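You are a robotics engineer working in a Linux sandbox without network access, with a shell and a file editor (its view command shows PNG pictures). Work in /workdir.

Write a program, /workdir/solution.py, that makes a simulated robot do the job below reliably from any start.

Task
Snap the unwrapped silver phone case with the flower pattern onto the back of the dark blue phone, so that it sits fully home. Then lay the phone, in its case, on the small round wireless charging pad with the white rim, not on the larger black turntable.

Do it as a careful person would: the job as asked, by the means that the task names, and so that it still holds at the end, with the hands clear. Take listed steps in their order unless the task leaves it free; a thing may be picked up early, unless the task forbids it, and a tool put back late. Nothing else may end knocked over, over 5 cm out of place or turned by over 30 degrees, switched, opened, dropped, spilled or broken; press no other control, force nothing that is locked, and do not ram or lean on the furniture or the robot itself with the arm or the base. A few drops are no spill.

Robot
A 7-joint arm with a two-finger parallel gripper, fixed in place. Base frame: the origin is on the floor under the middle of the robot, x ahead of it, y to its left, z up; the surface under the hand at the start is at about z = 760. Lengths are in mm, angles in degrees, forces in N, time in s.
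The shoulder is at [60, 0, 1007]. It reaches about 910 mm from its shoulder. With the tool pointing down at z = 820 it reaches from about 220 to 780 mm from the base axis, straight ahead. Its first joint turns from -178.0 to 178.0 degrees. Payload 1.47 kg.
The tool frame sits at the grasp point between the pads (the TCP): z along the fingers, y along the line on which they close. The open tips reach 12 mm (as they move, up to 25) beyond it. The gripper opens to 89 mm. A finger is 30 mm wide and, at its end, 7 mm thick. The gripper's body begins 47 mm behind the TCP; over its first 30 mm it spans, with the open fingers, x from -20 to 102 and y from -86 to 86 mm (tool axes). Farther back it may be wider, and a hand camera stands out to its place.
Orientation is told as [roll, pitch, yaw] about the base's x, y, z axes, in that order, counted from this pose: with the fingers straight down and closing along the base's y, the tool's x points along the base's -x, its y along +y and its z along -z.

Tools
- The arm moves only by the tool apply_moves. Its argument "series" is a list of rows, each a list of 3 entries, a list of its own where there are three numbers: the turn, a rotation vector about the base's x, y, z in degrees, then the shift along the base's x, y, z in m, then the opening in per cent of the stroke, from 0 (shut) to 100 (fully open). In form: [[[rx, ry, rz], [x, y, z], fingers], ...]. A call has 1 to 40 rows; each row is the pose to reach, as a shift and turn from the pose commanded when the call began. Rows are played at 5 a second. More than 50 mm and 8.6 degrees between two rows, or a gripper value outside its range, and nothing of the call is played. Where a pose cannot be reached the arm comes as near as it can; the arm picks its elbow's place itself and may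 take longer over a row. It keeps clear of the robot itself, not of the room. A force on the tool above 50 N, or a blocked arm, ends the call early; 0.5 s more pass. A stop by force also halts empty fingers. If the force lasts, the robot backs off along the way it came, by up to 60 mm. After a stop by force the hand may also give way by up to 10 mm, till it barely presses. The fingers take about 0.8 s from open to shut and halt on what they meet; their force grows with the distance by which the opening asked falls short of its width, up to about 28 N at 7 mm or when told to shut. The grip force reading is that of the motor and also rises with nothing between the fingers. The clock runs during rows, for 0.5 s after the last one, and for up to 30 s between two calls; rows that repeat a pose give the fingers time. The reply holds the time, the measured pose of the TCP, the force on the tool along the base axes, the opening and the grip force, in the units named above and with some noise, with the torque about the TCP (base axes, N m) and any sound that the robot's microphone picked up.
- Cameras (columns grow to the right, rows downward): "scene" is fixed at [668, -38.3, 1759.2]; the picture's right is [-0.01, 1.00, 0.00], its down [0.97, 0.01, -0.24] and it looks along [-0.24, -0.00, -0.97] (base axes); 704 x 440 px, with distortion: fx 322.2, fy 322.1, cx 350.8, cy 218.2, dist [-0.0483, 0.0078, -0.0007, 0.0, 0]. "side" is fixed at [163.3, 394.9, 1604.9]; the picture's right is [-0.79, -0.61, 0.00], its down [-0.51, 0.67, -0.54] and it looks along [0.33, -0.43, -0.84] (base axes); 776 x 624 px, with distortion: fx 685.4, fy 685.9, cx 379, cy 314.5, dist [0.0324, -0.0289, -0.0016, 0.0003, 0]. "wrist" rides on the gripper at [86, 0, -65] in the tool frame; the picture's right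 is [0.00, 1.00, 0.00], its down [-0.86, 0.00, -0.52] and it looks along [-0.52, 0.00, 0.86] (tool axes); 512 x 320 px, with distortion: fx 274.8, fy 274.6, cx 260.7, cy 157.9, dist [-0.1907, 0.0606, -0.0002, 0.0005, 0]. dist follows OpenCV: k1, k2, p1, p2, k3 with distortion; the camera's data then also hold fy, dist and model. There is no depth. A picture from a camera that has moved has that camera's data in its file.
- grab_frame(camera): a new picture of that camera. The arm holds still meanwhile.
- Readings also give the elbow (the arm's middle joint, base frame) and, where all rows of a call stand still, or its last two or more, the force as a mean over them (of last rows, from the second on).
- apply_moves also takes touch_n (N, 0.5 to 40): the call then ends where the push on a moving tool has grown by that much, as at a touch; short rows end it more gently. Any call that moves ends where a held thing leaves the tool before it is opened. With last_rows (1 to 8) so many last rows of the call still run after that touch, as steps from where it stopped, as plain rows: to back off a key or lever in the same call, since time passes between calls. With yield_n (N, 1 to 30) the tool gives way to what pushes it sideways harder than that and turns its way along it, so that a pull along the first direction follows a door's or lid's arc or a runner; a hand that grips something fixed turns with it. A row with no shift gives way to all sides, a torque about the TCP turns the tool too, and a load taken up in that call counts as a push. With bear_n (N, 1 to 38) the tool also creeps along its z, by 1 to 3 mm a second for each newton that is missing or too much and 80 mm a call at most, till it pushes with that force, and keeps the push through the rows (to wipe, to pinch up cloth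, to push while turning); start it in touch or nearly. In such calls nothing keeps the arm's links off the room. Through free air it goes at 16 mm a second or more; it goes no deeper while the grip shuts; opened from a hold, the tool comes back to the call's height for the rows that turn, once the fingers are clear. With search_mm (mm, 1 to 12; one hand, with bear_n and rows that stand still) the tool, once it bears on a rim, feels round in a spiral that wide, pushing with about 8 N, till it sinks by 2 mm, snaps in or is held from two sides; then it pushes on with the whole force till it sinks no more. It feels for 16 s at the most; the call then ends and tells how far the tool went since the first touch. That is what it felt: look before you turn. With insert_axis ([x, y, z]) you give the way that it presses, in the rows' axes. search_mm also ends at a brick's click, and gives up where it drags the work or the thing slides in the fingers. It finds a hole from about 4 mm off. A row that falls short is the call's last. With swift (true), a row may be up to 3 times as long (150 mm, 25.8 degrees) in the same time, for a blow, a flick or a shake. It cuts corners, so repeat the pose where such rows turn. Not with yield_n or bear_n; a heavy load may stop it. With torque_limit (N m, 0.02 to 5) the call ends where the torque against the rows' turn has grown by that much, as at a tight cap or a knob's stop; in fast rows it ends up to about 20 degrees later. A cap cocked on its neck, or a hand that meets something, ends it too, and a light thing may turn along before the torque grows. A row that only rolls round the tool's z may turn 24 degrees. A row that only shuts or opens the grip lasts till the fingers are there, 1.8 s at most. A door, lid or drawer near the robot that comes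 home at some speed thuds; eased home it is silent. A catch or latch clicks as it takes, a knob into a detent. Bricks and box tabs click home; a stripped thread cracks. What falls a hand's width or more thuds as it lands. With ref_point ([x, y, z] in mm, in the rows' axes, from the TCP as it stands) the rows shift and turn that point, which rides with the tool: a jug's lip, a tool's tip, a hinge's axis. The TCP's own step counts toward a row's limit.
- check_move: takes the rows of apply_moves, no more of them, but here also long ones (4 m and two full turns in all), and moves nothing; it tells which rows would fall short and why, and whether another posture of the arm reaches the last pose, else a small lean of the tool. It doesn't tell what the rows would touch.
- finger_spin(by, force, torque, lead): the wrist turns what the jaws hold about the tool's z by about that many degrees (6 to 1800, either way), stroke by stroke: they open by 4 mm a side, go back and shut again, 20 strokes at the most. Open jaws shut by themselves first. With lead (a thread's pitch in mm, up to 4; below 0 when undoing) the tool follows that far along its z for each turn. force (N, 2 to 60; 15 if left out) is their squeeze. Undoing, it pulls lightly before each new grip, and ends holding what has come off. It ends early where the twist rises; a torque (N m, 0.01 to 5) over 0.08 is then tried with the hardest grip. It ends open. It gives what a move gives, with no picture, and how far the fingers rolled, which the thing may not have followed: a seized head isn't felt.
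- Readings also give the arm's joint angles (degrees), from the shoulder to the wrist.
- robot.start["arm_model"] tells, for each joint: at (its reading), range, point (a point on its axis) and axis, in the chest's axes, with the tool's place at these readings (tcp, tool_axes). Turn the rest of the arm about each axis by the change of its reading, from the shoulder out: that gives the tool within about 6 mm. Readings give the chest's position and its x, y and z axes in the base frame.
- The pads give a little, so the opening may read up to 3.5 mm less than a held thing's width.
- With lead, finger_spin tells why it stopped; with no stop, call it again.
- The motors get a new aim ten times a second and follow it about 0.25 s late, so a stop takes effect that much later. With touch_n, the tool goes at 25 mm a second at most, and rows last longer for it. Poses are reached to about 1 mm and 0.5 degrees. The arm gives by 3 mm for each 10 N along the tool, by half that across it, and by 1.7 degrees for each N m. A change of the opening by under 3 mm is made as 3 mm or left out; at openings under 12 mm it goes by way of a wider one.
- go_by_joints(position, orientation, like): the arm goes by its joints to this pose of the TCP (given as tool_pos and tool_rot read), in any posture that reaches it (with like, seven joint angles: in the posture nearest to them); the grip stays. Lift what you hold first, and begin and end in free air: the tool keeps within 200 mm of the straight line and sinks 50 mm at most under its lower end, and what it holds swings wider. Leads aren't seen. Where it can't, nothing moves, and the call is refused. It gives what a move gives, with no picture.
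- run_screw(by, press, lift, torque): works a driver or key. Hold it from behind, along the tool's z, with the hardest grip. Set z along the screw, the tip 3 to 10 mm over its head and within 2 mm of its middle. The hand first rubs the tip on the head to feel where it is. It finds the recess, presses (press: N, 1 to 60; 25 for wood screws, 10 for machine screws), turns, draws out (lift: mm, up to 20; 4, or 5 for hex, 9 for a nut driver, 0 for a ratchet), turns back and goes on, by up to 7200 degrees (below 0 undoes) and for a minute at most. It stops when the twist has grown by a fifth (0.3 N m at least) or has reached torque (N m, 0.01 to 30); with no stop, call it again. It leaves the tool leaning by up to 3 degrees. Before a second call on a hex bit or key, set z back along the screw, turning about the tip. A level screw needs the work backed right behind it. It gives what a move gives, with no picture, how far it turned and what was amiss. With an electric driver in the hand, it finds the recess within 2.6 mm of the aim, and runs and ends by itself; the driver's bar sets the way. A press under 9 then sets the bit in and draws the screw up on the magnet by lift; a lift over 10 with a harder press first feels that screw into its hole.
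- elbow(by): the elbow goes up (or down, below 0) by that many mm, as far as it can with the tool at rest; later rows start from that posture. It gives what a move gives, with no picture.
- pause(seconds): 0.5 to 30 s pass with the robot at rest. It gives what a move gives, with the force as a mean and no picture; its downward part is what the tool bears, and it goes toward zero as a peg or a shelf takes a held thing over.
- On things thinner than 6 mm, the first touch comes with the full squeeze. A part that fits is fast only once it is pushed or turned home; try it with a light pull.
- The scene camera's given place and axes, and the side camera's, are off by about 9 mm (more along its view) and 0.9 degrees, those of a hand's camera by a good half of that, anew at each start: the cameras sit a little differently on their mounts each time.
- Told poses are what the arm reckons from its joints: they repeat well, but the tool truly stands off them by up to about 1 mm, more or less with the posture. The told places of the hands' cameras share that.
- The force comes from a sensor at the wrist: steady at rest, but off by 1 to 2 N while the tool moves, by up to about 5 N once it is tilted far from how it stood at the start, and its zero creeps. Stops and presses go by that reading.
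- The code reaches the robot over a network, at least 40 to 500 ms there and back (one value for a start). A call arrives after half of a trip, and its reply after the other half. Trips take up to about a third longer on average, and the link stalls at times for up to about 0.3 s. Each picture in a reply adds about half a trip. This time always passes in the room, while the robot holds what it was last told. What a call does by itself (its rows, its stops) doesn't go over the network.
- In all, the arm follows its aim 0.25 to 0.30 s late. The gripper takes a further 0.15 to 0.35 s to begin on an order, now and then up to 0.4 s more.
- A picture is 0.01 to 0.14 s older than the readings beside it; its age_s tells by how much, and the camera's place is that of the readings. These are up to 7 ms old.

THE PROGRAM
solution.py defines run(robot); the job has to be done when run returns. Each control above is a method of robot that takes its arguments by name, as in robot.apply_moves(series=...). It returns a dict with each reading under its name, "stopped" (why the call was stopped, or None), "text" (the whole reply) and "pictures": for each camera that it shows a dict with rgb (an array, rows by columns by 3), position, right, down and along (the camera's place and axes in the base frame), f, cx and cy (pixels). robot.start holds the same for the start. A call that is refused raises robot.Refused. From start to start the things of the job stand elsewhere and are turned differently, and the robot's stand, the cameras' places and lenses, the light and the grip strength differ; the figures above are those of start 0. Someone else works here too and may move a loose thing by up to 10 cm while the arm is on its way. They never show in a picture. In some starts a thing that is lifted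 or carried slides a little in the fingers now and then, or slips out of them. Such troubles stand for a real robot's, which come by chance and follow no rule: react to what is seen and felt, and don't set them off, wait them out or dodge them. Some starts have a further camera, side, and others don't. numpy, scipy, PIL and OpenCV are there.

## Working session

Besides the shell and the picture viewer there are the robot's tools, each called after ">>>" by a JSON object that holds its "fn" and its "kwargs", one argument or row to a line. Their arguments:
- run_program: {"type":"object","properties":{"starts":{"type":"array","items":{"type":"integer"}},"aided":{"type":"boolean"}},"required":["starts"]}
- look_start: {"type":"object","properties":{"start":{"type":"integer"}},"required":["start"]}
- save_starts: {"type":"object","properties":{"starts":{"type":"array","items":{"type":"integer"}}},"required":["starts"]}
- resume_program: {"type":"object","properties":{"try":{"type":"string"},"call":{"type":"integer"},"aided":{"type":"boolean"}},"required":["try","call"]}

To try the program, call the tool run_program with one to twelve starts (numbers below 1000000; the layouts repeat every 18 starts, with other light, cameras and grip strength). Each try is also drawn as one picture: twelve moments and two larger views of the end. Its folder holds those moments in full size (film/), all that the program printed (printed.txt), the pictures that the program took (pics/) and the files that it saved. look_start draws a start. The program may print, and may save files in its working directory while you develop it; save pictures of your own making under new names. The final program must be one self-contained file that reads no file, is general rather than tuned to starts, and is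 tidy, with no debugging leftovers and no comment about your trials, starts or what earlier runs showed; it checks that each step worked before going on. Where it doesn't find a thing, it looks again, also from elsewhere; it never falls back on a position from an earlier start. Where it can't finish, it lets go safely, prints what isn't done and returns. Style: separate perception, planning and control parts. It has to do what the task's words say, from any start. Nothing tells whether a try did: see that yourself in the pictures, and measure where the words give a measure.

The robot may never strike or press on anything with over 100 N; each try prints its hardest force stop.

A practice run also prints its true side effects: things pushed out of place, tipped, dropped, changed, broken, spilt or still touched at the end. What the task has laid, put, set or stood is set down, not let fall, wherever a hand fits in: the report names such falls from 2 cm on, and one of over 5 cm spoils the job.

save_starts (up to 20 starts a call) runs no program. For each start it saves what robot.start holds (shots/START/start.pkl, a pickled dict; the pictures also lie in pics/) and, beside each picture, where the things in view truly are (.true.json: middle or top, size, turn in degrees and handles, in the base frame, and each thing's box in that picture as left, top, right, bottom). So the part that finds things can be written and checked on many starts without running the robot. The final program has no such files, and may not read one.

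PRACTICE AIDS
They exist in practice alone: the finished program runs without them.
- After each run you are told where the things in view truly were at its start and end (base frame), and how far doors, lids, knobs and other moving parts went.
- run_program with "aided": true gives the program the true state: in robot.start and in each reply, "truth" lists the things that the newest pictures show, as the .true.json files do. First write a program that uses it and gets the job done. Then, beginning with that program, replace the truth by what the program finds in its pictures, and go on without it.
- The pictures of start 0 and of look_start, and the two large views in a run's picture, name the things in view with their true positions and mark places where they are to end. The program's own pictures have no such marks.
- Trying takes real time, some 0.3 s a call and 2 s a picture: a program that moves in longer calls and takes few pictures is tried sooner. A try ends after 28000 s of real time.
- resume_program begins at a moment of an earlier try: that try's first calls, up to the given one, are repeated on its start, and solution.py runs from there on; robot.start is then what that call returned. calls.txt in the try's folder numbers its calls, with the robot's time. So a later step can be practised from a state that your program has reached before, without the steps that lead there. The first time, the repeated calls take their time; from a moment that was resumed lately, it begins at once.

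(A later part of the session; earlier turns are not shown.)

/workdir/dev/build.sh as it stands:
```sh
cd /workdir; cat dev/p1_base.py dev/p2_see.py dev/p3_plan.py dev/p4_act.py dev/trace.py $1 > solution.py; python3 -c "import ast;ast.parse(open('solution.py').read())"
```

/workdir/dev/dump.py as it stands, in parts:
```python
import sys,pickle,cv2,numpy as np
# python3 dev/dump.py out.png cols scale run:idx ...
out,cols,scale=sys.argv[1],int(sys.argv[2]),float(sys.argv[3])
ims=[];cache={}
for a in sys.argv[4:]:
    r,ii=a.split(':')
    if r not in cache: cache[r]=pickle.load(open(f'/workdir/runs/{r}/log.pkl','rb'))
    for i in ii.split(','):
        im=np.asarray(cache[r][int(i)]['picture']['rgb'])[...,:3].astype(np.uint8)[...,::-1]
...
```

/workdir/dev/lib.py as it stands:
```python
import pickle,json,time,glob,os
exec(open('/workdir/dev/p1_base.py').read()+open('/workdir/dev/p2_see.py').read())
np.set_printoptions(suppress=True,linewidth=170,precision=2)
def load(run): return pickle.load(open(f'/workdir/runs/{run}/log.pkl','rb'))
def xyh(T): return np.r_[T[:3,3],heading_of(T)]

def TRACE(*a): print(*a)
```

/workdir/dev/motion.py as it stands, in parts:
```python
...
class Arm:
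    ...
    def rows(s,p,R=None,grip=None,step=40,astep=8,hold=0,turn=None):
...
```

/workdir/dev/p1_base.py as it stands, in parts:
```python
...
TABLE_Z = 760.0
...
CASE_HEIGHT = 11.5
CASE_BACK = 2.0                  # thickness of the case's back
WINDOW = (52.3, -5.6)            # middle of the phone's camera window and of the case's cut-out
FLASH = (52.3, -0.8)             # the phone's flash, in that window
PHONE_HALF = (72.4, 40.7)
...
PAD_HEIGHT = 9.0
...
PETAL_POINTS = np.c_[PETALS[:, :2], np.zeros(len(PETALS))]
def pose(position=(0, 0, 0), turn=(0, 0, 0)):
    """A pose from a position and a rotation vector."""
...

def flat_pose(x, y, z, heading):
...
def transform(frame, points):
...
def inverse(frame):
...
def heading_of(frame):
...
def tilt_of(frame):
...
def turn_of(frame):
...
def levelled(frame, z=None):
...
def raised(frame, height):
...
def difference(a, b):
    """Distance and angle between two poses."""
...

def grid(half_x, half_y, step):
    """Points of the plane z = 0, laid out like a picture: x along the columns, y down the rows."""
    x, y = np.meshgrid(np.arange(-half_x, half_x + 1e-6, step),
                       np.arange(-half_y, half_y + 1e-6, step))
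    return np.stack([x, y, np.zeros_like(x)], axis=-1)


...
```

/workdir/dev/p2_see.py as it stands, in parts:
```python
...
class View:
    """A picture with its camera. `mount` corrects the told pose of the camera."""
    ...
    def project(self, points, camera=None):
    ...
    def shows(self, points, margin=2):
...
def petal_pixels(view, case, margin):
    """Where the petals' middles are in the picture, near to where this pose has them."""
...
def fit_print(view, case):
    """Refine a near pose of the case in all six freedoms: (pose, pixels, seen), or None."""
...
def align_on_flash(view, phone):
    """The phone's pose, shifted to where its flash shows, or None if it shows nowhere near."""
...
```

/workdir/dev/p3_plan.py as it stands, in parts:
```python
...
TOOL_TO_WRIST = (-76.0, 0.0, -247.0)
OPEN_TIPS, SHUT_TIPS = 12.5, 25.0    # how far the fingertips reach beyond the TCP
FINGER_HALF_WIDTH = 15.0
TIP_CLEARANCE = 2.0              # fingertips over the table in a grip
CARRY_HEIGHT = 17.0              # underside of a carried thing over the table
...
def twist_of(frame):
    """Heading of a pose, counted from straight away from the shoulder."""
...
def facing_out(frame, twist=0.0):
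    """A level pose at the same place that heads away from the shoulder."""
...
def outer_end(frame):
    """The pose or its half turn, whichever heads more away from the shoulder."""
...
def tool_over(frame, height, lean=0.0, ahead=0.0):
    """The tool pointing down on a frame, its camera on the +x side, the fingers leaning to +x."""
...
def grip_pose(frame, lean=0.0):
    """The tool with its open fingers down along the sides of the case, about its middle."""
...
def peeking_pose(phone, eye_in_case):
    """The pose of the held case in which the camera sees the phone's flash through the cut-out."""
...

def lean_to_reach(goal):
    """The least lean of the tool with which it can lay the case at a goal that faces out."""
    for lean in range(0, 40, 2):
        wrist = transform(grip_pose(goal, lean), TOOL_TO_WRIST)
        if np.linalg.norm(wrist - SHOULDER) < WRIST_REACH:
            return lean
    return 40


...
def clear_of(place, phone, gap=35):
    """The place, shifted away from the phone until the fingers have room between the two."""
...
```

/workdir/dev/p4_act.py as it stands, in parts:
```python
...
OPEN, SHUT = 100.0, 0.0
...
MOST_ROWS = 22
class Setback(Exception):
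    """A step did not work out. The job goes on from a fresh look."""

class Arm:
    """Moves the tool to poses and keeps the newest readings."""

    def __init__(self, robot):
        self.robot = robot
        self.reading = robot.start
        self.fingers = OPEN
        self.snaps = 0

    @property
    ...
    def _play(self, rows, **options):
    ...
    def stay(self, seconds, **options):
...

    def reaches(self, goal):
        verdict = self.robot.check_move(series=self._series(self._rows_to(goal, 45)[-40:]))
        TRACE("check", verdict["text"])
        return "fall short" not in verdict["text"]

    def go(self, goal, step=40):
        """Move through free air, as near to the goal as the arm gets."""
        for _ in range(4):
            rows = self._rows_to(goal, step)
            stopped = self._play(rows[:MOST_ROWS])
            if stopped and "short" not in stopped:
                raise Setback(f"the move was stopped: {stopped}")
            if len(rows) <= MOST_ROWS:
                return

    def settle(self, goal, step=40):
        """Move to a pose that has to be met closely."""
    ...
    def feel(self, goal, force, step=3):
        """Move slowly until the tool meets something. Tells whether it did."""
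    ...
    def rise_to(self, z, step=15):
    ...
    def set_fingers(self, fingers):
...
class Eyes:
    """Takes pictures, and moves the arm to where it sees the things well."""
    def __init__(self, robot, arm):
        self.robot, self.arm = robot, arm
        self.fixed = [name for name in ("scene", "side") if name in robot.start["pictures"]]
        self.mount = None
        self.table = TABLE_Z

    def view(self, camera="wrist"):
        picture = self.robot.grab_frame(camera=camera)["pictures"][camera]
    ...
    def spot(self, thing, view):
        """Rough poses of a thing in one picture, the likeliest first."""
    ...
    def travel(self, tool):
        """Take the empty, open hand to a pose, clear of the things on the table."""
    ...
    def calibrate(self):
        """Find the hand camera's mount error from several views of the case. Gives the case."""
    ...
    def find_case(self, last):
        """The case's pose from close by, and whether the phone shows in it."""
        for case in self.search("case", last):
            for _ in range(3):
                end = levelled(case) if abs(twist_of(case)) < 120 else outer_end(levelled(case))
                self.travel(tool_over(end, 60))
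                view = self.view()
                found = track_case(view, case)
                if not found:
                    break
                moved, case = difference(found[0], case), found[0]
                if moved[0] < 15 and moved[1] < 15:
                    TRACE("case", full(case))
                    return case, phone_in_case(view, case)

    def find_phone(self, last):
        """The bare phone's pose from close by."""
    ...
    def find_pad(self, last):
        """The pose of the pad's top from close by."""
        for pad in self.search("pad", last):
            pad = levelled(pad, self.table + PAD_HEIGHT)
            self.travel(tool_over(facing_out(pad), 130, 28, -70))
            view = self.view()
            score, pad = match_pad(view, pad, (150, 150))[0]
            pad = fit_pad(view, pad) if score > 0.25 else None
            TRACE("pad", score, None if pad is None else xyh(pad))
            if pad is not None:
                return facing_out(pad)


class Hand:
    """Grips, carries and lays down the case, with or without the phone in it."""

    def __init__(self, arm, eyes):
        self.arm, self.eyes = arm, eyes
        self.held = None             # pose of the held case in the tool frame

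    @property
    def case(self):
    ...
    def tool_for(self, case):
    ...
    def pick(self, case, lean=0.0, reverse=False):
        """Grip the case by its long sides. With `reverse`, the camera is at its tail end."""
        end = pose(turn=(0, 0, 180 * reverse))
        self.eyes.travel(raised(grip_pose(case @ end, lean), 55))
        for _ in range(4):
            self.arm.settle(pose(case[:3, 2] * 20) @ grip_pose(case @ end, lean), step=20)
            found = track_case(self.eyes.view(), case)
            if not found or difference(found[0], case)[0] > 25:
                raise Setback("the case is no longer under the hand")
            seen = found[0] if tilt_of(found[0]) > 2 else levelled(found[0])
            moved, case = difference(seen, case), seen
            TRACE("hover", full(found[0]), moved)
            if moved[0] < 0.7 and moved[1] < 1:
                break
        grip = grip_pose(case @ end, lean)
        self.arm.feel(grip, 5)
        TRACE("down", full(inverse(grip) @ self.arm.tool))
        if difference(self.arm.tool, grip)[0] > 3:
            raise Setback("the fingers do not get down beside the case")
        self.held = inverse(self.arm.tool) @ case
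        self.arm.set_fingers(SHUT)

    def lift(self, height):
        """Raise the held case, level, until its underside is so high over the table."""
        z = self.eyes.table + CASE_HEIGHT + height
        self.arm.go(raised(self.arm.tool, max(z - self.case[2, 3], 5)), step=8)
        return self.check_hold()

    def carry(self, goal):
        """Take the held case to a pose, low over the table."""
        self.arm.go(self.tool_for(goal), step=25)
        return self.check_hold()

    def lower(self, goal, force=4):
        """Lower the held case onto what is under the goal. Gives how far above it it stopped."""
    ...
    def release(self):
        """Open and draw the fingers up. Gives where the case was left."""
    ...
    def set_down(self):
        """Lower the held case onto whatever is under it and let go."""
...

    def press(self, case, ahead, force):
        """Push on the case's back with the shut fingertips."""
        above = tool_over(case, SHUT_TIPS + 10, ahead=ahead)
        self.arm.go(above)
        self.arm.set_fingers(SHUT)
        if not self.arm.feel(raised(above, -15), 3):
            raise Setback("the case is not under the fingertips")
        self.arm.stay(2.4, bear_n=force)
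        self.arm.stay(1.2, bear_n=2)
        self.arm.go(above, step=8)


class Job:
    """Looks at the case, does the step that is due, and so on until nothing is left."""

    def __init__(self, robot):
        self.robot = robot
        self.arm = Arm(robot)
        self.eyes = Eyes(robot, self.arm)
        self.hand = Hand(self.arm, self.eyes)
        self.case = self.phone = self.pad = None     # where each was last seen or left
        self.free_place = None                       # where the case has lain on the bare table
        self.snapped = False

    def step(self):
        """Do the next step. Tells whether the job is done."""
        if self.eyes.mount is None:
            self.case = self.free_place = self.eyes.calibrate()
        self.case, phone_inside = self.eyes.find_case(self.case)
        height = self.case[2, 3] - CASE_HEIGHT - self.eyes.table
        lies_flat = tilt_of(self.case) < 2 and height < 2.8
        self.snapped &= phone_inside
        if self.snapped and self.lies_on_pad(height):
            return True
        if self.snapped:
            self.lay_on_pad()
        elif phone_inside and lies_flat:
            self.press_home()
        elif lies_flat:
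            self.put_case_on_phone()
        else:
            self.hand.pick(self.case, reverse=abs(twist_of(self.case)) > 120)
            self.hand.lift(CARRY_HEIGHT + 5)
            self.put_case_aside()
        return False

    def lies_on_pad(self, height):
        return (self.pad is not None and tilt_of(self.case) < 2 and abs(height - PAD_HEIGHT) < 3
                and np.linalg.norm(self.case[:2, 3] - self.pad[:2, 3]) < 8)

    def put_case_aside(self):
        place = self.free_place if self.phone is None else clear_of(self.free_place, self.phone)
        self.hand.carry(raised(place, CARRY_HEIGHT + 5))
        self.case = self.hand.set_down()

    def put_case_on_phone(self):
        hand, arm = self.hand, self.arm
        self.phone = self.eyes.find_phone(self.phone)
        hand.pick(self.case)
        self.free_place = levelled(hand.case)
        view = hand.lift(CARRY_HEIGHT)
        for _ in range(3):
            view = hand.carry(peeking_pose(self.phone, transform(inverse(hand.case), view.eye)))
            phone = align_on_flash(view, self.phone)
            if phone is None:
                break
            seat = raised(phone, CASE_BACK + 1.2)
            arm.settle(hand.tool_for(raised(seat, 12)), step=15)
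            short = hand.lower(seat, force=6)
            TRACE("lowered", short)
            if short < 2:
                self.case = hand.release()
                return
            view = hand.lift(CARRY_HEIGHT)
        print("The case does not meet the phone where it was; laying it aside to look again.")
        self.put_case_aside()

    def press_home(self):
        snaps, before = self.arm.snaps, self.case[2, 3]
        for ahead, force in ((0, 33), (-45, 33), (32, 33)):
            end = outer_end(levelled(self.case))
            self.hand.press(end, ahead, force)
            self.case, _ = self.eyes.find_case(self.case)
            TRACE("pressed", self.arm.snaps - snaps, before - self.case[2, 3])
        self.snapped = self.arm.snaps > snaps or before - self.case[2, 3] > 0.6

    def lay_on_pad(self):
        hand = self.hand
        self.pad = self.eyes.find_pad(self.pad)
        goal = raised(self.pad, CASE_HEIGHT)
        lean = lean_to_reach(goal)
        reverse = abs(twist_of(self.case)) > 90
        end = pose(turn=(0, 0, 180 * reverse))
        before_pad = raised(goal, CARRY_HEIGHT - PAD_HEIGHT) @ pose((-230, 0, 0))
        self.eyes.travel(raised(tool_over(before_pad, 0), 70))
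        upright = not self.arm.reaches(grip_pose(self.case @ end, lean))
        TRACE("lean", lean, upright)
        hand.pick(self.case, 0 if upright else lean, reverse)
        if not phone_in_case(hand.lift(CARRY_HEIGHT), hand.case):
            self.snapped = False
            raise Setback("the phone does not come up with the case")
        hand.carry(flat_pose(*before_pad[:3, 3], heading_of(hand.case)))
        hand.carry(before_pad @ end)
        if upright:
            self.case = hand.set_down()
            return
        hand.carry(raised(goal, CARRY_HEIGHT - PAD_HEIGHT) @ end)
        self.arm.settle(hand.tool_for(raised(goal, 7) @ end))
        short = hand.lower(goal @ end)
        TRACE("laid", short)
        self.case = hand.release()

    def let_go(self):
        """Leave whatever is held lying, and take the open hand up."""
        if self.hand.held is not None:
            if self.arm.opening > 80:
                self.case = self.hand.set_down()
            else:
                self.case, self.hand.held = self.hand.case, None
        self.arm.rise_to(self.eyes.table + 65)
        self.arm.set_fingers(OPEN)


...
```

```bash
cd /workdir; python3 - <<'E'
import json,glob,numpy as np
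for i in range(18):
    t=json.load(open(f'/workdir/shots/{i}/pics/000_scene.true.json'))
    t=t if isinstance(t,list) else t.get('things',t)
    d={x['name']:x for x in t}
    p=d['phone'];c=d['silver flower phone case']
    m=p['centre'];yaw=p['yaw']
    tw=(yaw+90-np.degrees(np.arctan2(m[1],m[0]-60))+180)%360-180
    print(i,m[:2],round(tw),c['centre'][:2],end=' | ')
E
python3 - <<'E'
s=open('/workdir/dev/p4_act.py').read()
def sub(old,new):
    global s
    assert old in s,old
    s=s.replace(old,new,1)
sub('''class Arm:
    """Moves''','''class Blocked(Setback):
    """A finger has come down on something beside the case."""


class Arm:
    """Moves''')
sub('''    def reaches(self, goal):''','''    def load(self):
        """The weight that the tool bears, but for the zero of the sensor."""
        self.reading = self.robot.pause(seconds=0.6)
        TRACE("load", self.reading["ft_force"], self.reading["ft_torque"], self.reading["text"][-200:].replace("\\n", " | "))
        return -self.reading["ft_force"][2]

    def reaches(self, goal):''')
sub('''        self.mount = None
        self.table = TABLE_Z
''','''        self.mount = None
        self.table = TABLE_Z
        self.pad_sighting = []
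''')
sub('''                end = levelled(case) if abs(twist_of(case)) < 120 else outer_end(levelled(case))
                self.travel(tool_over(end, 60))
''','''                self.travel(viewing_pose(levelled(case)))
''')
sub('''                return facing_out(pad)
''','''                return facing_out(pad)

    def pad_has_moved(self):
        """Whether the scene camera shows the pad elsewhere than when this was last asked."""
        before, self.pad_sighting = self.pad_sighting, self.spot("pad", self.view("scene"))[:1]
        return (len(before) != len(self.pad_sighting)
                or any(difference(*pair)[0] > 6 for pair in zip(before, self.pad_sighting)))
''')
sub('''        self.held = None             # pose of the held case in the tool frame
''','''        self.held = None             # pose of the held case in the tool frame
        self.empty_load = 0.0
''')
sub('''        grip = grip_pose(case @ end, lean)
        self.arm.feel(grip, 5)
''','''        self.empty_load = self.arm.load()
        grip = grip_pose(case @ end, lean)
        self.arm.feel(grip, 5)
''')
sub('''raise Setback("the fingers do not get down beside the case")''','''raise Blocked("the fingers do not get down beside the case")''')
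sub('''    def carry(self, goal):''','''    def holds_phone(self):
        """Whether the lifted case is as heavy as it is with the phone in it."""
        return self.arm.load() - self.empty_load > 1.0

    def carry(self, goal):''')
a=s.index('    def press(self'); b=s.index('class Job:')
s=s[:a]+'''    def touch(self, case, ahead=0.0):
        """Set the shut fingertips on the case's back."""
        above = tool_over(outer_end(levelled(case)), SHUT_TIPS + 12, ahead=ahead)
        self.arm.go(above)
        self.arm.set_fingers(SHUT)
        if not self.arm.feel(raised(above, -18), 3):
            raise Setback("the case is not under the fingertips")

    def press(self, case, ahead, forces):
        """Push on the case's back, harder step by step. Tells whether it was heard to snap."""
        snaps = self.arm.snaps
        self.touch(case, ahead)
        for force in forces:
            if self.arm.stay(1.4, bear_n=force):
                break
        self.arm.go(raised(self.arm.tool, 25), step=4)
        return self.arm.snaps > snaps

    def slide(self, case, shift):
        """Drag the lying case over the table with the fingertips."""
        self.touch(case)
        self.arm.go(pose(shift) @ self.arm.tool, step=3, bear_n=5)
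        self.arm.go(raised(self.arm.tool, 20), step=5)


'''+s[b:]
sub('''    def go(self, goal, step=40):
        """Move through free air, as near to the goal as the arm gets."""''','''    def go(self, goal, step=40, **options):
        """Move as near to the goal as the arm gets."""''')
sub('self._play(rows[:MOST_ROWS])','self._play(rows[:MOST_ROWS], **options)')
a=s.index('class Job:')
s=s[:a]+'''class Job:
    """Looks at the case, does the step that is due, and so on until nothing is left."""

    def __init__(self, robot):
        self.arm = Arm(robot)
        self.eyes = Eyes(robot, self.arm)
        self.hand = Hand(self.arm, self.eyes)
        self.case = self.phone = self.pad = None     # where each was last seen or left
        self.free_place = None                       # where the case has lain on the bare table
        self.pressed = False

    def step(self):
        """Do the next step. Tells whether the job is done."""
        if self.eyes.mount is None:
            self.case = self.free_place = self.eyes.calibrate()
        self.case, phone_inside = self.eyes.find_case(self.case)
        height = self.case[2, 3] - CASE_HEIGHT - self.eyes.table
        level = tilt_of(self.case) < 2
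        from_pad = np.inf if self.pad is None else distance_between(self.case, self.pad)
        self.pressed &= phone_inside
        if self.pressed and level and from_pad < 8 and abs(height - PAD_HEIGHT) < 3:
            return True
        if from_pad < 140:
            self.move_case(place_before(self.pad))
        elif not level or height > 3:
            self.move_case(self.free_place)
        elif self.pressed:
            self.lay_on_pad()
        elif phone_inside:
            self.press_home()
        else:
            self.put_case_on_phone()
        return False

    def take_case(self, lean=0.0, reverse=False):
        """Grip and lift the case. Where a finger has no room, slide the case away from that side."""
        try:
            self.hand.pick(self.case, lean, reverse)
        except Blocked:
            side = np.sign(np.dot(self.arm.reading["ft_torque"], self.case[:3, 0]))
            self.arm.rise_to(self.eyes.table + 65)
            self.hand.slide(self.case, -25 * side * levelled(self.case)[:3, 1])
            raise
        return self.hand.lift()

    def move_case(self, place):
        """Take the case from where it lies badly to a free place on the table."""
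        self.take_case(lean_to_reach(self.case), reverse=abs(twist_of(self.case)) > 90)
        self.put_case_down(place)

    def put_case_down(self, place):
        place = flat_pose(*place[:2, 3], self.eyes.table + CASE_HEIGHT, heading_of(self.hand.case))
        if self.phone is not None and not self.pressed:
            place = clear_of(place, self.phone)
        self.hand.carry(raised(place, CARRY_HEIGHT))
        self.case = self.hand.set_down()

    def put_case_on_phone(self):
        hand = self.hand
        self.phone = self.eyes.find_phone(self.phone)
        view = self.take_case()
        self.free_place = hand.case
        for _ in range(3):
            view = hand.carry(peeking_pose(self.phone, transform(inverse(hand.case), view.eye)))
            phone = align_on_flash(view, self.phone)
            if phone is None:
                break
            seat = raised(phone, CASE_BACK + SNAP_TRAVEL)
            self.arm.settle(hand.tool_for(raised(seat, 12)), step=15)
            short = hand.lower(seat, force=6)
            TRACE("lowered", short)
            if short < 2:
                self.case = hand.release()
                return
            view = hand.lift()
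        self.put_case_down(self.free_place)
        raise Setback("the case does not meet the phone where it was")

    def press_home(self):
        """Press the middle; if no snap is heard, press harder, and the two ends as well."""
        if not self.hand.press(self.case, 0, (12, 22, 30)):
            for ahead in (0, -32, 32):
                self.hand.press(self.case, ahead, (12, 22, 30, 37))
        self.pressed = True

    def lay_on_pad(self):
        hand, eyes = self.hand, self.eyes
        eyes.pad_has_moved()
        self.pad = eyes.find_pad(self.pad)
        goal, before = raised(self.pad, CASE_HEIGHT), place_before(self.pad)
        lean, reverse = lean_to_reach(goal), abs(twist_of(self.case)) > 90
        end = pose(turn=(0, 0, 180 * reverse))
        eyes.travel(tool_over(before, 90))
        upright = not self.arm.reaches(grip_pose(self.case @ end, lean))
        TRACE("lean", lean, upright)
        self.take_case(0 if upright else lean, reverse)
        if not hand.holds_phone():
            self.pressed = False
            raise Setback("the phone does not come up with the case")
        hand.carry(flat_pose(*before[:2, 3], hand.case[2, 3], heading_of(hand.case)))
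        hand.carry(levelled(before @ end, eyes.table + CASE_HEIGHT + CARRY_HEIGHT))
        if upright or eyes.pad_has_moved():
            self.case = hand.set_down()
            return
        hand.carry(raised(goal, CARRY_HEIGHT - PAD_HEIGHT) @ end)
        self.arm.settle(hand.tool_for(raised(goal, 7) @ end))
        short = hand.lower(goal @ end)
        TRACE("laid", short)
        self.case = hand.release()

    def let_go(self):
        """Leave whatever is held lying, and take the open hand up."""
        if self.hand.held is not None:
            self.arm.stay(0.8)
            if self.arm.opening > 80:
                self.case = self.hand.set_down()
            else:
                self.case, self.hand.held = self.hand.case, None
        self.arm.rise_to(self.eyes.table + 65)
        self.arm.set_fingers(OPEN)


def run(robot):
    job = Job(robot)
    done = False
    for _ in range(9):
        try:
            job.let_go()
            done = job.step()
        except (Setback, robot.Refused) as trouble:
            print(f"Setback: {trouble}.")
        if done:
            break
    job.let_go()
    job.arm.go(pose((-40, 0, 70)) @ job.arm.tool)
    if done:
        print("Done: the case is snapped on and the phone lies on the charging pad.")
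    elif job.pressed:
        print("Not done: the case is pressed on, but the phone is not on the charging pad.")
    else:
        print("Not done: the case is not snapped on, and the phone is not on the charging pad.")
'''
sub('''    def lift(self, height):
        """Raise the held case, level, until its underside is so high over the table."""
        z = self.eyes.table + CASE_HEIGHT + height
''','''    def lift(self):
        """Raise the held case to the height at which it is carried."""
        z = self.eyes.table + CASE_HEIGHT + CARRY_HEIGHT
''')
open('/workdir/dev/p4_act.py','w').write(s)
s=open('/workdir/dev/p3_plan.py').read()
sub('TIP_CLEARANCE = 2.0 ','TIP_CLEARANCE = 2.4 ')
sub('''def lean_to_reach(goal):
    """The least lean of the tool with which it can lay the case at a goal that faces out."""
    for lean in range(0, 40, 2):
        wrist = transform(grip_pose(goal, lean), TOOL_TO_WRIST)''','''def viewing_pose(case):
    """The tool pose for a close look at the lying case."""
    lean = lean_to_reach(case)
    end = case if abs(twist_of(case)) < 120 and not lean else outer_end(case)
    return tool_over(end, 60, lean, ahead=-lean)


def place_before(pad):
    """A place on the free strip of table between the robot and the pad, in line with both."""
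    return pad @ pose((-230, 0, 0))


def lean_to_reach(case):
    """The least outward lean of the tool with which it reaches the case at this pose."""
    for lean in range(0, 40, 2):
        wrist = transform(grip_pose(outer_end(levelled(case)), lean), TOOL_TO_WRIST)''')
open('/workdir/dev/p3_plan.py','w').write(s)
s=open('/workdir/dev/p1_base.py').read()
sub('''CASE_BACK = 2.0                  # thickness of the case's back
''','''CASE_BACK = 2.0                  # thickness of the case's back
SNAP_TRAVEL = 1.2                # how much higher the case rests on the phone before it snaps
''')
sub('''def grid(''','''def distance_between(a, b):
    """Distance between two poses, seen from above."""
    return np.linalg.norm(a[:2, 3] - b[:2, 3])


def grid(''')
open('/workdir/dev/p1_base.py','w').write(s)
E
sh dev/build.sh
cat > dev/tr.sh <<'E'
grep -v '^  mv\|^spot\|^  pic\|^flash\|^hover\|^check' /workdir/runs/$1/trace.txt | head -${2:-40} | cut -c1-${3:-130}
E
```

```text
0 [374.0, 202.0] 135 [420.0, 0.0] | 1 [414.0, 344.0] -78 [420.0, 0.0] | 2 [620.0, 64.0] 112 [420.0, 50.0] | Traceback (most recent call last):
  File "<stdin>", line 6, in <module>
KeyError: 'silver flower phone case'
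```

>>> {"fn": "run_program", "kwargs": {
  "starts": [0,8]
}}

```text
start 0: the program ran to its end; ended at 307 s after 207 calls; force stops 0; side effects: none; picture: runs/010_start0/film.png
truly, at the start (base frame, mm): phone middle [374.0, 202.0, 765.0], turned 78.0 degrees; charging pad top [850.0, 30.0, 769.0], turned -90.0 degrees; spray pump middle [575.0, -385.0, 891.0], slid to -0.0 (shut 0.0, open 6.0); silver flower phone case middle [420.0, 0.0, 766.0], turned -90.0 degrees; screen cleaner spray middle [575.0, -385.0, 819.0], turned -90.0 degrees; microfibre cloth middle [594.0, -202.0, 761.0], its own corners [[518.0, -136.0, 761.0], [529.0, -274.0, 761.0], [666.0, -267.0, 761.0], [655.0, -130.0, 761.0]], 100% lying open; printer 7 key middle [716.0, -308.0, 813.0], slid to -0.0 (shut 0.0, open 2.0); printer 8 key middle [716.0, -336.0, 813.0], slid to -0.0 (shut 0.0, open 2.0); printer 9 key middle [716.0, -364.0, 813.0], slid to -0.0 (shut 0.0, open 2.0); printer 4 key middle [741.0, -308.0, 813.0], slid to -0.0 (shut 0.0, open 2.0); printer print key middle [716.0, -392.0, 813.0], slid to -0.0 (shut 0.0, open 2.0); printer 5 key middle [741.0, -336.0, 813.0], slid to -0.0 (shut 0.0, open 2.0); turntable power key middle [732.0, -145.0, 776.0], slid to -0.0 (shut 0.0, open 2.0)
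truly, at the end (base frame, mm): phone middle [620.0, 23.0, 765.0], turned 79.0 degrees; charging pad top [850.0, 30.0, 769.0], turned -90.0 degrees; silver flower phone case middle [620.0, 23.0, 766.0], turned 79.0 degrees; turntable power key middle [732.0, -145.0, 776.0], slid to -0.0 (shut 0.0, open 2.0); microfibre cloth middle [594.0, -202.0, 761.0], its own corners [[518.0, -136.0, 761.0], [529.0, -274.0, 761.0], [666.0, -267.0, 761.0], [655.0, -130.0, 761.0]], 100% lying open; wireless charging pad middle [850.0, 30.0, 764.0], turned -90.0 degrees; turntable platter middle [810.0, -145.0, 796.0], turned to -0.0 degrees (shut 0.0, open 360.0); display turntable middle [810.0, -145.0, 775.0], turned -90.0 degrees; printer 7 key middle [716.0, -308.0, 813.0], slid to -0.0 (shut 0.0, open 2.0); printer 4 key middle [741.0, -308.0, 813.0], slid to -0.0 (shut 0.0, open 2.0); printer 1 key middle [766.0, -308.0, 813.0], slid to -0.0 (shut 0.0, open 2.0); printer 8 key middle [716.0, -336.0, 813.0], slid to -0.0 (shut 0.0, open 2.0); wireless charging pad cord middle [965.0, 32.0, 786.0]; printer 5 key middle [741.0, -336.0, 813.0], slid to -0.0 (shut 0.0, open 2.0); red flower phone case middle [766.0, 358.0, 767.0], turned -84.0 degrees; red flower case bag middle [763.0, 357.0, 767.0]
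truly, parts that move: spray pump slides from 0 (shut) to 6 (open) mm: -0 at the start, -0 to -0 on the way, -0 at the end; printer 7 key slides from 0 (shut) to 2 (open) mm: -0 at the start, -0 to -0 on the way, -0 at the end; printer 8 key slides from 0 (shut) to 2 (open) mm: -0 at the start, -0 to -0 on the way, -0 at the end; printer 9 key slides from 0 (shut) to 2 (open) mm: -0 at the start, -0 to -0 on the way, -0 at the end; printer 4 key slides from 0 (shut) to 2 (open) mm: -0 at the start, -0 to -0 on the way, -0 at the end; printer print key slides from 0 (shut) to 2 (open) mm: -0 at the start, -0 to -0 on the way, -0 at the end; printer 5 key slides from 0 (shut) to 2 (open) mm: -0 at the start, -0 to -0 on the way, -0 at the end; turntable power key slides from 0 (shut) to 2 (open) mm: -0 at the start, -0 to -0 on the way, -0 at the end
Setback: the case has slipped out of the fingers.
Setback: the case has slipped out of the fingers.
Setback: the case has slipped out of the fingers.
Setback: the case has slipped out of the fingers.
Setback: the case has slipped out of the fingers.
Setback: the case has slipped out of the fingers.
Setback: the case has slipped out of the fingers.
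Not done: the case is pressed on, but the phone is not on the charging pad.

start 8: the program ran to its end; ended at 112 s after 82 calls; force stops 0; side effects: none; picture: runs/010_start8/film.png
truly, at the start (base frame, mm): phone middle [536.0, 96.0, 765.0], turned 81.0 degrees; charging pad top [800.0, 130.0, 769.0], turned -90.0 degrees; spray pump middle [525.0, -285.0, 891.0], slid to -0.0 (shut 0.0, open 6.0); screen cleaner spray middle [525.0, -285.0, 819.0], turned -90.0 degrees; printer 9 key middle [666.0, -264.0, 813.0], slid to -0.0 (shut 0.0, open 2.0); printer print key middle [666.0, -292.0, 813.0], slid to -0.0 (shut 0.0, open 2.0); printer 8 key middle [666.0, -236.0, 813.0], slid to -0.0 (shut 0.0, open 2.0); printer 7 key middle [666.0, -208.0, 813.0], slid to -0.0 (shut 0.0, open 2.0); microfibre cloth middle [544.0, -102.0, 761.0], its own corners [[468.0, -36.0, 761.0], [479.0, -174.0, 761.0], [616.0, -167.0, 761.0], [605.0, -30.0, 761.0]], 100% lying open; printer 6 key middle [691.0, -264.0, 813.0], slid to -0.0 (shut 0.0, open 2.0); printer 0 key middle [691.0, -292.0, 813.0], slid to -0.0 (shut 0.0, open 2.0); printer 5 key middle [691.0, -236.0, 813.0], slid to -0.0 (shut 0.0, open 2.0); printer 4 key middle [691.0, -208.0, 813.0], slid to -0.0 (shut 0.0, open 2.0); printer 3 key middle [716.0, -264.0, 813.0], slid to -0.0 (shut 0.0, open 2.0); printer clear key middle [716.0, -292.0, 813.0], slid to -0.0 (shut 0.0, open 2.0); printer 2 key middle [716.0, -236.0, 813.0], slid to -0.0 (shut 0.0, open 2.0)
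truly, at the end (base frame, mm): phone middle [801.0, 131.0, 774.0], turned 100.0 degrees; charging pad top [800.0, 130.0, 769.0], turned -90.0 degrees; silver flower phone case middle [801.0, 131.0, 775.0], turned 100.0 degrees; wireless charging pad middle [800.0, 130.0, 764.0], turned -90.0 degrees; wireless charging pad plug middle [954.0, 130.0, 880.0], turned -90.0 degrees; turntable platter middle [760.0, -45.0, 796.0], turned to -0.0 degrees (shut 0.0, open 360.0); wireless charging pad cord middle [916.0, 132.0, 786.0]; display turntable middle [760.0, -45.0, 775.0], turned -90.0 degrees; turntable power key middle [682.0, -45.0, 776.0], slid to -0.0 (shut 0.0, open 2.0); display turntable plug middle [954.0, -45.0, 880.0], turned -90.0 degrees; display turntable cord middle [911.0, -42.0, 785.0]; clear argyle phone case middle [875.0, 409.0, 766.0], turned -88.0 degrees; empty case bag middle [869.0, 407.0, 760.0]; microfibre cloth middle [544.0, -102.0, 761.0], its own corners [[468.0, -36.0, 761.0], [479.0, -174.0, 761.0], [616.0, -167.0, 761.0], [605.0, -30.0, 761.0]], 100% lying open; printer 1 key middle [716.0, -208.0, 813.0], slid to -0.0 (shut 0.0, open 2.0); printer 4 key middle [691.0, -208.0, 813.0], slid to -0.0 (shut 0.0, open 2.0)
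truly, parts that move: spray pump slides from 0 (shut) to 6 (open) mm: -0 at the start, -0 to -0 on the way, -0 at the end; printer 9 key slides from 0 (shut) to 2 (open) mm: -0 at the start, -0 to -0 on the way, -0 at the end; printer print key slides from 0 (shut) to 2 (open) mm: -0 at the start, -0 to -0 on the way, -0 at the end; printer 8 key slides from 0 (shut) to 2 (open) mm: -0 at the start, -0 to -0 on the way, -0 at the end; printer 7 key slides from 0 (shut) to 2 (open) mm: -0 at the start, -0 to -0 on the way, -0 at the end; printer 6 key slides from 0 (shut) to 2 (open) mm: -0 at the start, -0 to -0 on the way, -0 at the end; printer 0 key slides from 0 (shut) to 2 (open) mm: -0 at the start, -0 to -0 on the way, -0 at the end; printer 5 key slides from 0 (shut) to 2 (open) mm: -0 at the start, -0 to -0 on the way, -0 at the end
Done: the case is snapped on and the phone lies on the charging pad.
```

```bash
cd /workdir; sh dev/tr.sh 010_start0 34 170; echo; sh dev/tr.sh 010_start8 40 170
```

```text
mount [ 5.29 -2.93  9.41  0.29  0.53 -0.37] [420.61  -0.15 771.8    0.19] 0.16
case [420.71  -0.11 771.77  -0.1    0.03   0.27]
phone 0.6 [374.35 201.91 769.3  168.56] 1.0 True
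load [0.1, -0.4, 0.1] [0.07, 0.02, -0.01] rip_force: 0.0 | joint angles: [20.8, -1.0, -20.9, 151.2, -1.4, 29.7, 1.0] | elbow: [108.0, -2.0, 1300.8] | chest position: [0.1
down [-0.06 -0.32  0.81  0.2   0.    0.04]
held [ 0.46 -0.21  2.8  -0.27  0.01 -0.29] 85.7 [-0.2, -0.5, 0.1]
held [-0.53 -0.78  3.02 -0.51 -0.12 -0.17] 85.7 [-0.3, -0.3, -0.1]
lowered 0.08
case [374.7  201.81 773.39  -0.17  -0.25 168.69]
case [376.13 202.68 772.34  -0.19  -0.23 168.68]
pad 0.4 [850.23  29.66 769.3    0.  ]
lean 24 False
load [-0.2, -0.3, -0.1] [0.04, -0.03, 0.03] rip_force: 0.2 | joint angles: [8.9, -2.8, 24.3, 155.7, -59.3, 17.8, 100.5] | elbow: [90.0, 26.9, 1302.0] | chest position: [0
down [ 0.37  0.25  0.12  0.26 -0.1   0.09]
held [  -7.81   -0.2     5.87   36.37    1.3  -175.48] 85.7 [-0.3, -0.2, -2.0]
load [-0.3, -0.2, -2.2] [0.02, -0.07, 0.02] ip_force: 27.2 | joint angles: [8.6, -1.8, 24.3, 155.3, -62.0, 17.8, 102.3] | elbow: [95.0, 27.0, 1301.0] | chest position: [0
case [619.84  21.92 772.1    0.02  -0.14 168.67]
pad 0.4 [850.18  29.63 769.3    0.  ]
lean 24 False
load [-0.4, -0.7, 0.2] [0.1, -0.04, 0.04] _force: 0.1 | joint angles: [-15.1, 24.3, 14.7, 124.1, -48.0, 12.4, 53.9] | elbow: [223.9, -31.0, 1253.0] | chest position: [0.1
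down [ 0.35  0.51  0.47 -0.14  0.4  -0.14]
case [620.28  21.5  772.1    0.    -0.12 168.73]
pad 0.4 [850.07  29.7  769.3    0.  ]
lean 24 False
load [-0.6, 0.0, 0.0] [0.0, -0.07, 0.01] _force: 0.2 | joint angles: [-14.3, 24.2, 14.1, 124.0, -47.1, 12.7, 53.0] | elbow: [224.2, -28.9, 1252.9] | chest position: [0.1,
down [ 0.41  0.01 -0.3  -0.14 -0.1   0.31]
case [620.31  21.89 771.95   0.03  -0.12 168.76]
pad 0.4 [850.33  29.88 769.3    0.  ]
lean 24 False
load [-0.6, -0.6, -0.1] [0.08, -0.08, 0.04] _force: 0.0 | joint angles: [-13.9, 24.0, 13.5, 124.2, -46.6, 12.2, 52.5] | elbow: [223.9, -28.0, 1254.1] | chest position: [0
down [-0.23  0.23 -0.18  0.11 -0.   -0.25]
case [620.58  21.79 772.     0.01  -0.14 168.73]
pad 0.39 [849.86  29.66 769.3    0.  ]
lean 24 False

mount [-4.35 -1.33 -0.49 -0.28  0.29 -0.62] [369.78  99.92 771.38   0.42] 0.16
case [369.82  99.77 771.49   0.01  -0.09   0.46]
phone 0.64 [535.96  96.27 768.88 171.14] 1.0 True
load [-0.1, 0.0, 0.0] [0.01, -0.01, 0.01] p_force: 0.1 | joint angles: [43.3, -7.8, -26.8, 158.1, -6.9, 29.0, 22.5] | elbow: [81.0, -13.0, 1304.0] | chest position: [0.1,
down [-0.53 -0.29  0.11  0.2   0.    0.09]
held [-0.08  0.17  3.19 -0.05 -0.2  -0.35] 85.7 [0.2, 0.1, -0.3]
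held [ 0.04 -0.21  3.5  -0.21 -0.01 -0.34] 85.7 [0.2, 0.1, -0.3]
lowered 0.42
case [535.82  95.77 772.5   -0.29  -0.08 171.19]
case [537.22  96.1  771.78  -0.27   0.01 171.15]
pad 0.4 [799.92 130.38 768.88   0.  ]
lean 12 False
load [0.3, -0.1, -0.1] [0.02, 0.05, 0.0] p_force: 0.0 | joint angles: [50.5, 18.0, -36.6, 134.4, 16.3, 20.4, 10.3] | elbow: [166.9, 81.0, 1273.0] | chest position: [0.2, 
down [ 0.17 -0.53 -0.03 -0.08  0.   -0.07]
held [  -4.2     0.05    5.83   18.79    0.18 -178.99] 85.7 [0.3, 0.0, -2.0]
load [0.3, -0.1, -1.9] [0.03, 0.03, 0.0] p_force: 27.0 | joint angles: [51.9, 19.0, -37.6, 134.2, 17.9, 20.5, 9.5] | elbow: [167.9, 86.2, 1269.9] | chest position: [0.2, 
held [  -3.98    0.11    5.63   18.89    0.18 -178.99] 85.7 [0.4, 0.0, -1.9]
held [  -4.19    0.03    5.97   18.65   -0.15 -178.99] 85.7 [0.5, 0.1, -1.8]
held [ -3.85   0.01   5.99 -18.8   -0.11 179.01] 85.7 [0.5, 0.0, -2.0]
laid 0.06
case [ 800.32  130.8   780.46    0.19   -0.07 -169.87]
```

View /workdir/runs/010_start8/film.png

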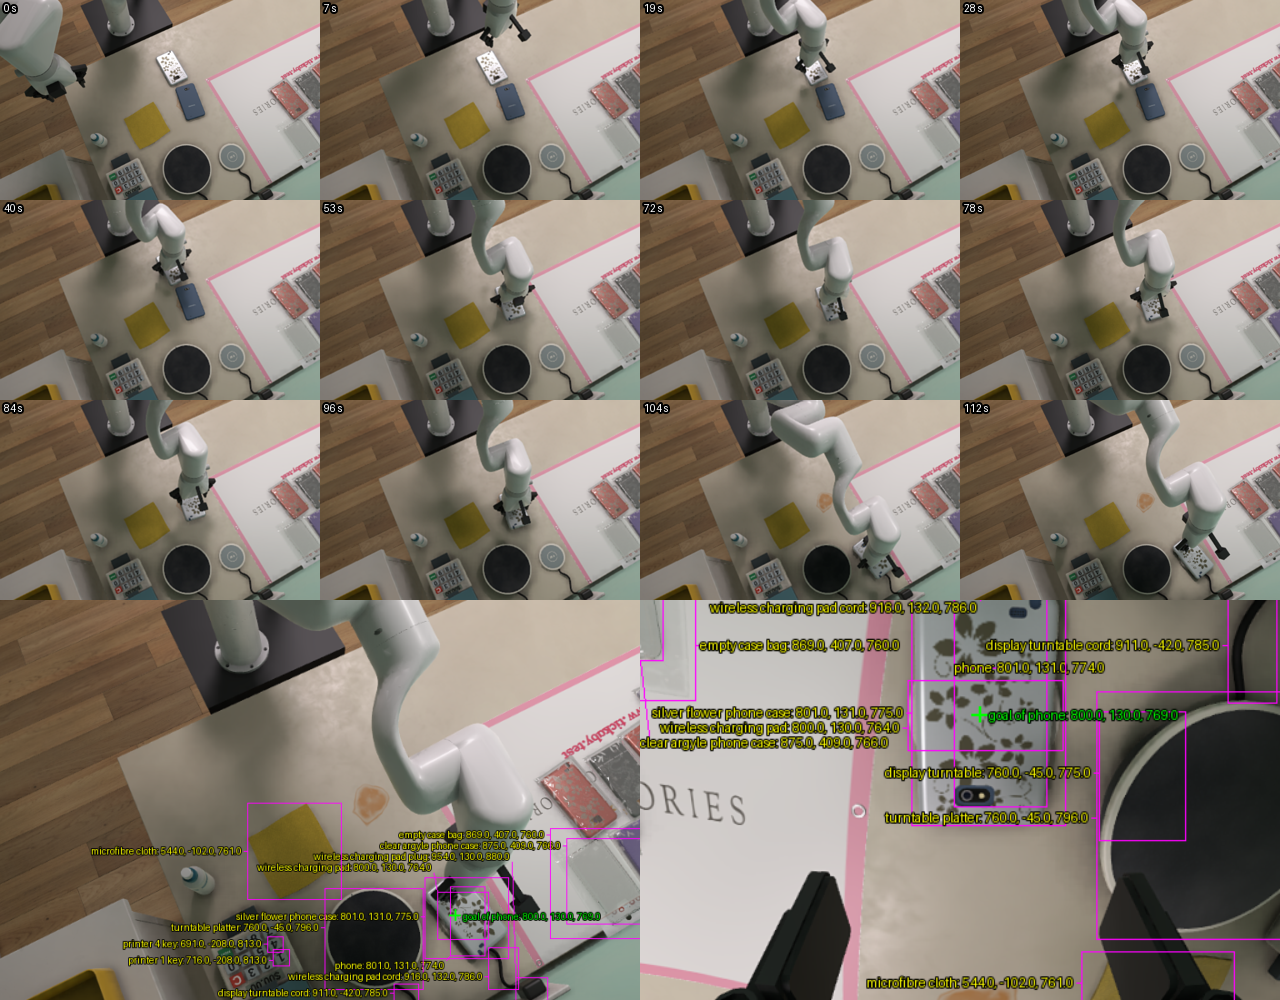

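```bash
cd /workdir; grep -n 'pic\|^held\|^load\|^down' runs/010_start0/trace.txt | sed -n '24,44p' | cut -c1-60; grep -n 'g 85' runs/010_start0/trace.txt | sed -n '8,16p' | cut -c1-120
```

```text
84:  pic 19 wrist
86:load [-0.2, -0.3, -0.1] [0.04, -0.03, 0.03] rip_force: 0.
88:down [ 0.37  0.25  0.12  0.26 -0.1   0.09]
91:  pic 20 wrist
92:held [  -7.81   -0.2     5.87   36.37    1.3  -175.48] 85
93:load [-0.3, -0.2, -2.2] [0.02, -0.07, 0.02] ip_force: 27.
95:  pic 21 wrist
102:  pic 22 wrist
105:  pic 23 scene
108:  pic 24 wrist
117:  pic 25 wrist
119:load [-0.4, -0.7, 0.2] [0.1, -0.04, 0.04] _force: 0.1 | 
121:down [ 0.35  0.51  0.47 -0.14  0.4  -0.14]
124:  pic 26 wrist
131:  pic 27 wrist
134:  pic 28 scene
137:  pic 29 wrist
147:  pic 30 wrist
149:load [-0.6, 0.0, 0.0] [0.0, -0.07, 0.01] _force: 0.2 | j
151:down [ 0.41  0.01 -0.3  -0.14 -0.1   0.31]
154:  pic 31 wrist
48:  mv 68.8 [374.0, 202.7, 775.6] [-0.3, 0.0, -11.5] F [-0.5, -0.4, 1.3] g 85.7 {'touch_n': 6} ['stopped in row 6: the 
89:  mv 116.1 [380.8, 201.1, 780.7] [0.0, 23.9, 169.0] F [-0.8, 0.5, 3.9] g 85.7   J [8, 2, 24, 154, -71, 18, 110]
90:  mv 117.4 [380.3, 200.6, 796.1] [0.1, 23.9, 169.1] F [-0.3, -0.2, -2.0] g 85.7   J [9, -2, 24, 155, -62, 18, 102]
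94:  mv 122.5 [625.3, 21.0, 797.0] [0.7, 23.6, 169.1] F [-0.3, -0.2, -1.6] g 85.7   J [-15, 25, 15, 123, -49, 14, 54]
96:  mv 126.1 [624.5, 20.5, 796.5] [0.7, 23.7, 169.1] F [0.1, -0.6, -1.7] g 85.7   J [-15, 25, 15, 124, -49, 14, 55]
97:  mv 128.3 [624.9, 21.3, 781.7] [1.3, 23.3, 169.4] F [-0.2, -0.3, -1.9] g 85.7 {'touch_n': 4} ['stopped in row 7: the
122:  mv 150.5 [624.7, 21.2, 781.3] [0.1, 24.5, 168.7] F [-0.7, -0.3, 0.1] g 85.7   J [-11, 27, 10, 123, -53, 10, 59]
123:  mv 151.7 [624.9, 21.2, 796.9] [0.1, 24.5, 168.7] F [-0.4, -0.5, -1.8] g 85.7   J [-13, 24, 13, 124, -50, 12, 56]
125:  mv 155.3 [624.8, 21.4, 796.6] [0.1, 24.5, 168.7] F [-0.4, -0.2, -1.9] g 85.7   J [-13, 24, 13, 124, -50, 12, 56]
```

```bash
cd /workdir; python3 dev/dump.py /tmp/a.png 2 1.3 010_start0:20,21,26 010_start8:19,20,21; python3 -c "
import pickle;print(len(pickle.load(open('/workdir/runs/010_start8/log.pkl','rb'))))"
```

```text
26
```

View /tmp/a.png

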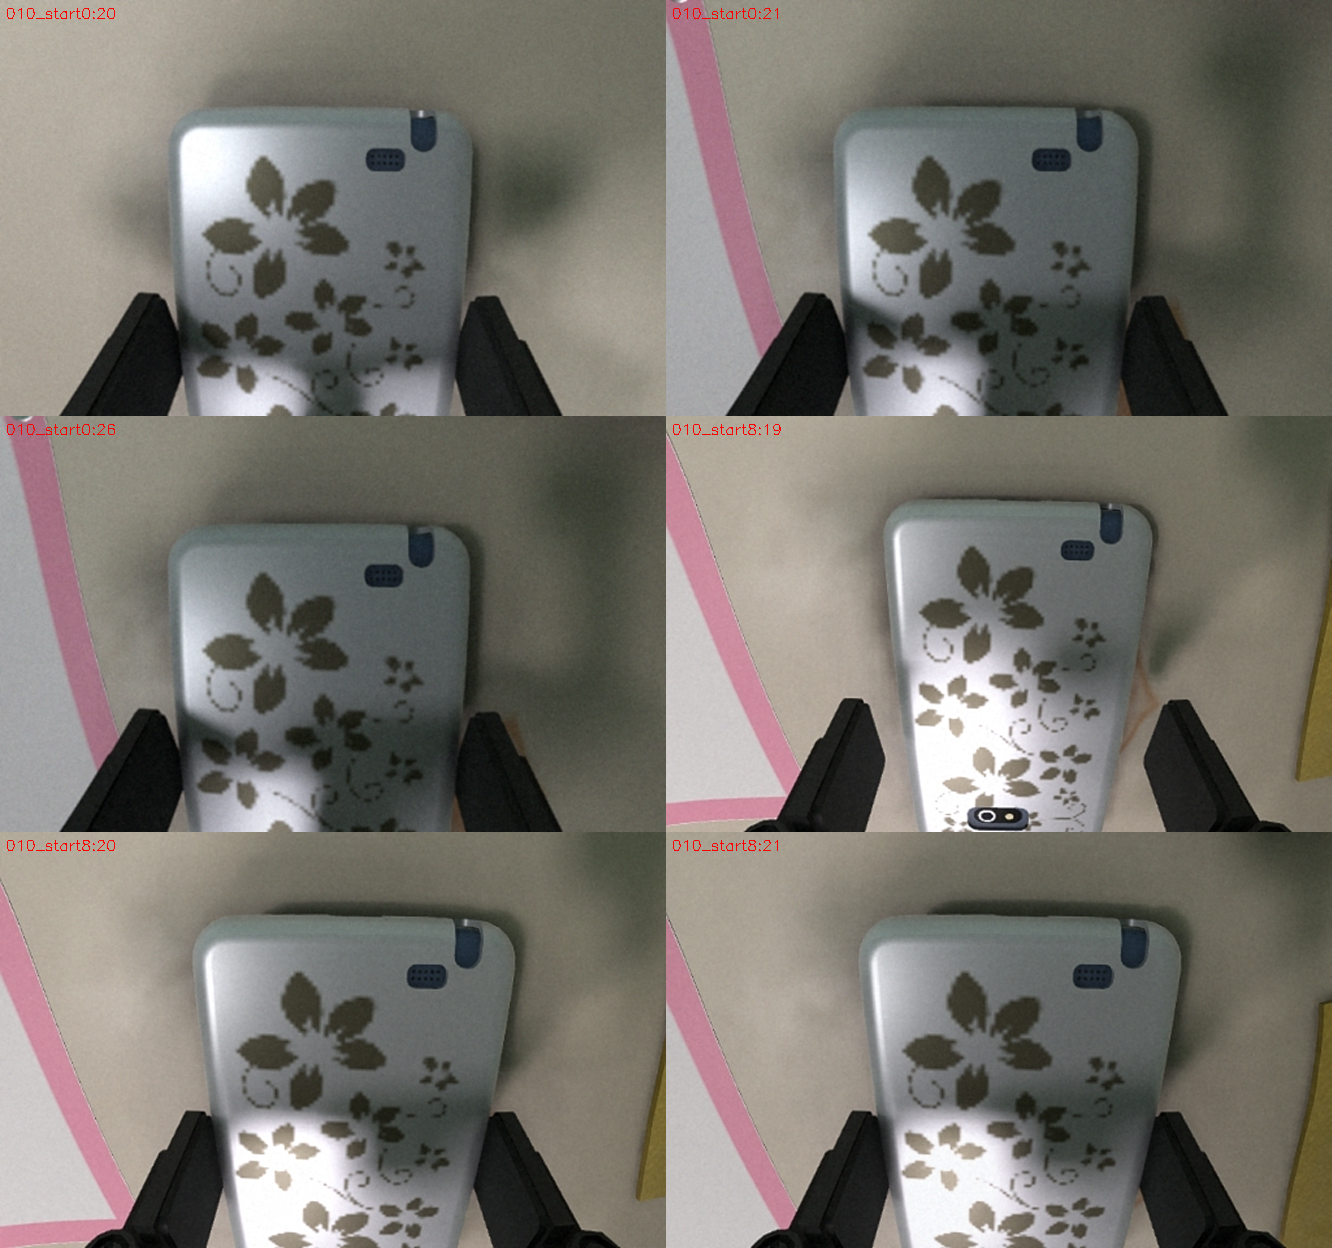

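```bash
cd /workdir; cat > /tmp/t.py <<'E'
exec(open('/workdir/dev/lib.py').read())
L=load('010_start0')
e=L[20]; v=View(e['picture'],e['mount'])
c=fit_print(v,flat_pose(376.1,202.7,788,168.7)); held=inverse(e['tool'])@c[0]; print(c[2].sum())
def dbg(view,case):
    for margin in (3.0, 3.0, 2.0, 1.3, 1.3):
        pixels, seen = petal_pixels(view, case, margin)
        def misfit(x):
            moved = case @ pose(x[:3], x[3:])
            return (view.project(transform(moved, PETAL_POINTS[seen])) - pixels[seen]).ravel()
        fit = least_squares(misfit, np.zeros(6), loss="soft_l1", f_scale=0.3)
        case = case @ pose(fit.x[:3], fit.x[3:])
    print(view.shows(transform(case,PETAL_POINTS),10).sum(),seen.sum(),np.linalg.norm(fit.fun.reshape(-1,2),axis=1))
    return case
for i in (20,21,26,31,36):
    e=L[i]; v=View(e['picture'],e['mount']); g=e['tool']@held; c=dbg(v,g); d=inverse(g)@c; print(i,d[:3,3],turn_of(d))
E
python3 /tmp/t.py
```

```text
13
15 15 [0.18 0.17 0.18 0.18 0.37 0.26 0.1  0.06 0.25 0.38 0.25 1.34 1.84 0.08 0.06]
20 [ 0. -0. -0.] [-0. -0. -0.]
15 15 [0.14 0.41 0.21 0.26 0.38 0.87 0.3  0.28 0.09 0.42 0.16 1.83 0.22 0.9  1.18]
21 [ 0.28  0.9  -0.27] [ 0.84 -0.35 -0.04]
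15 15 [0.09 0.34 0.2  0.21 0.35 0.8  0.6  0.23 0.1  0.39 0.1  1.81 0.32 0.75 1.25]
26 [ 0.65  0.26 -0.75] [ 0.92 -1.12  0.3 ]
15 15 [0.09 0.33 0.22 0.22 0.31 0.73 0.4  0.23 0.13 0.39 0.13 1.78 0.24 0.82 1.11]
31 [ 0.02 -0.03 -1.14] [ 1.03 -0.47  0.73]
15 15 [0.18 0.53 0.21 0.15 0.4  0.83 0.56 0.3  0.09 0.39 0.13 1.81 0.23 0.83 1.29]
36 [-0.3   0.17 -0.65] [ 1.05 -0.46  0.42]
```

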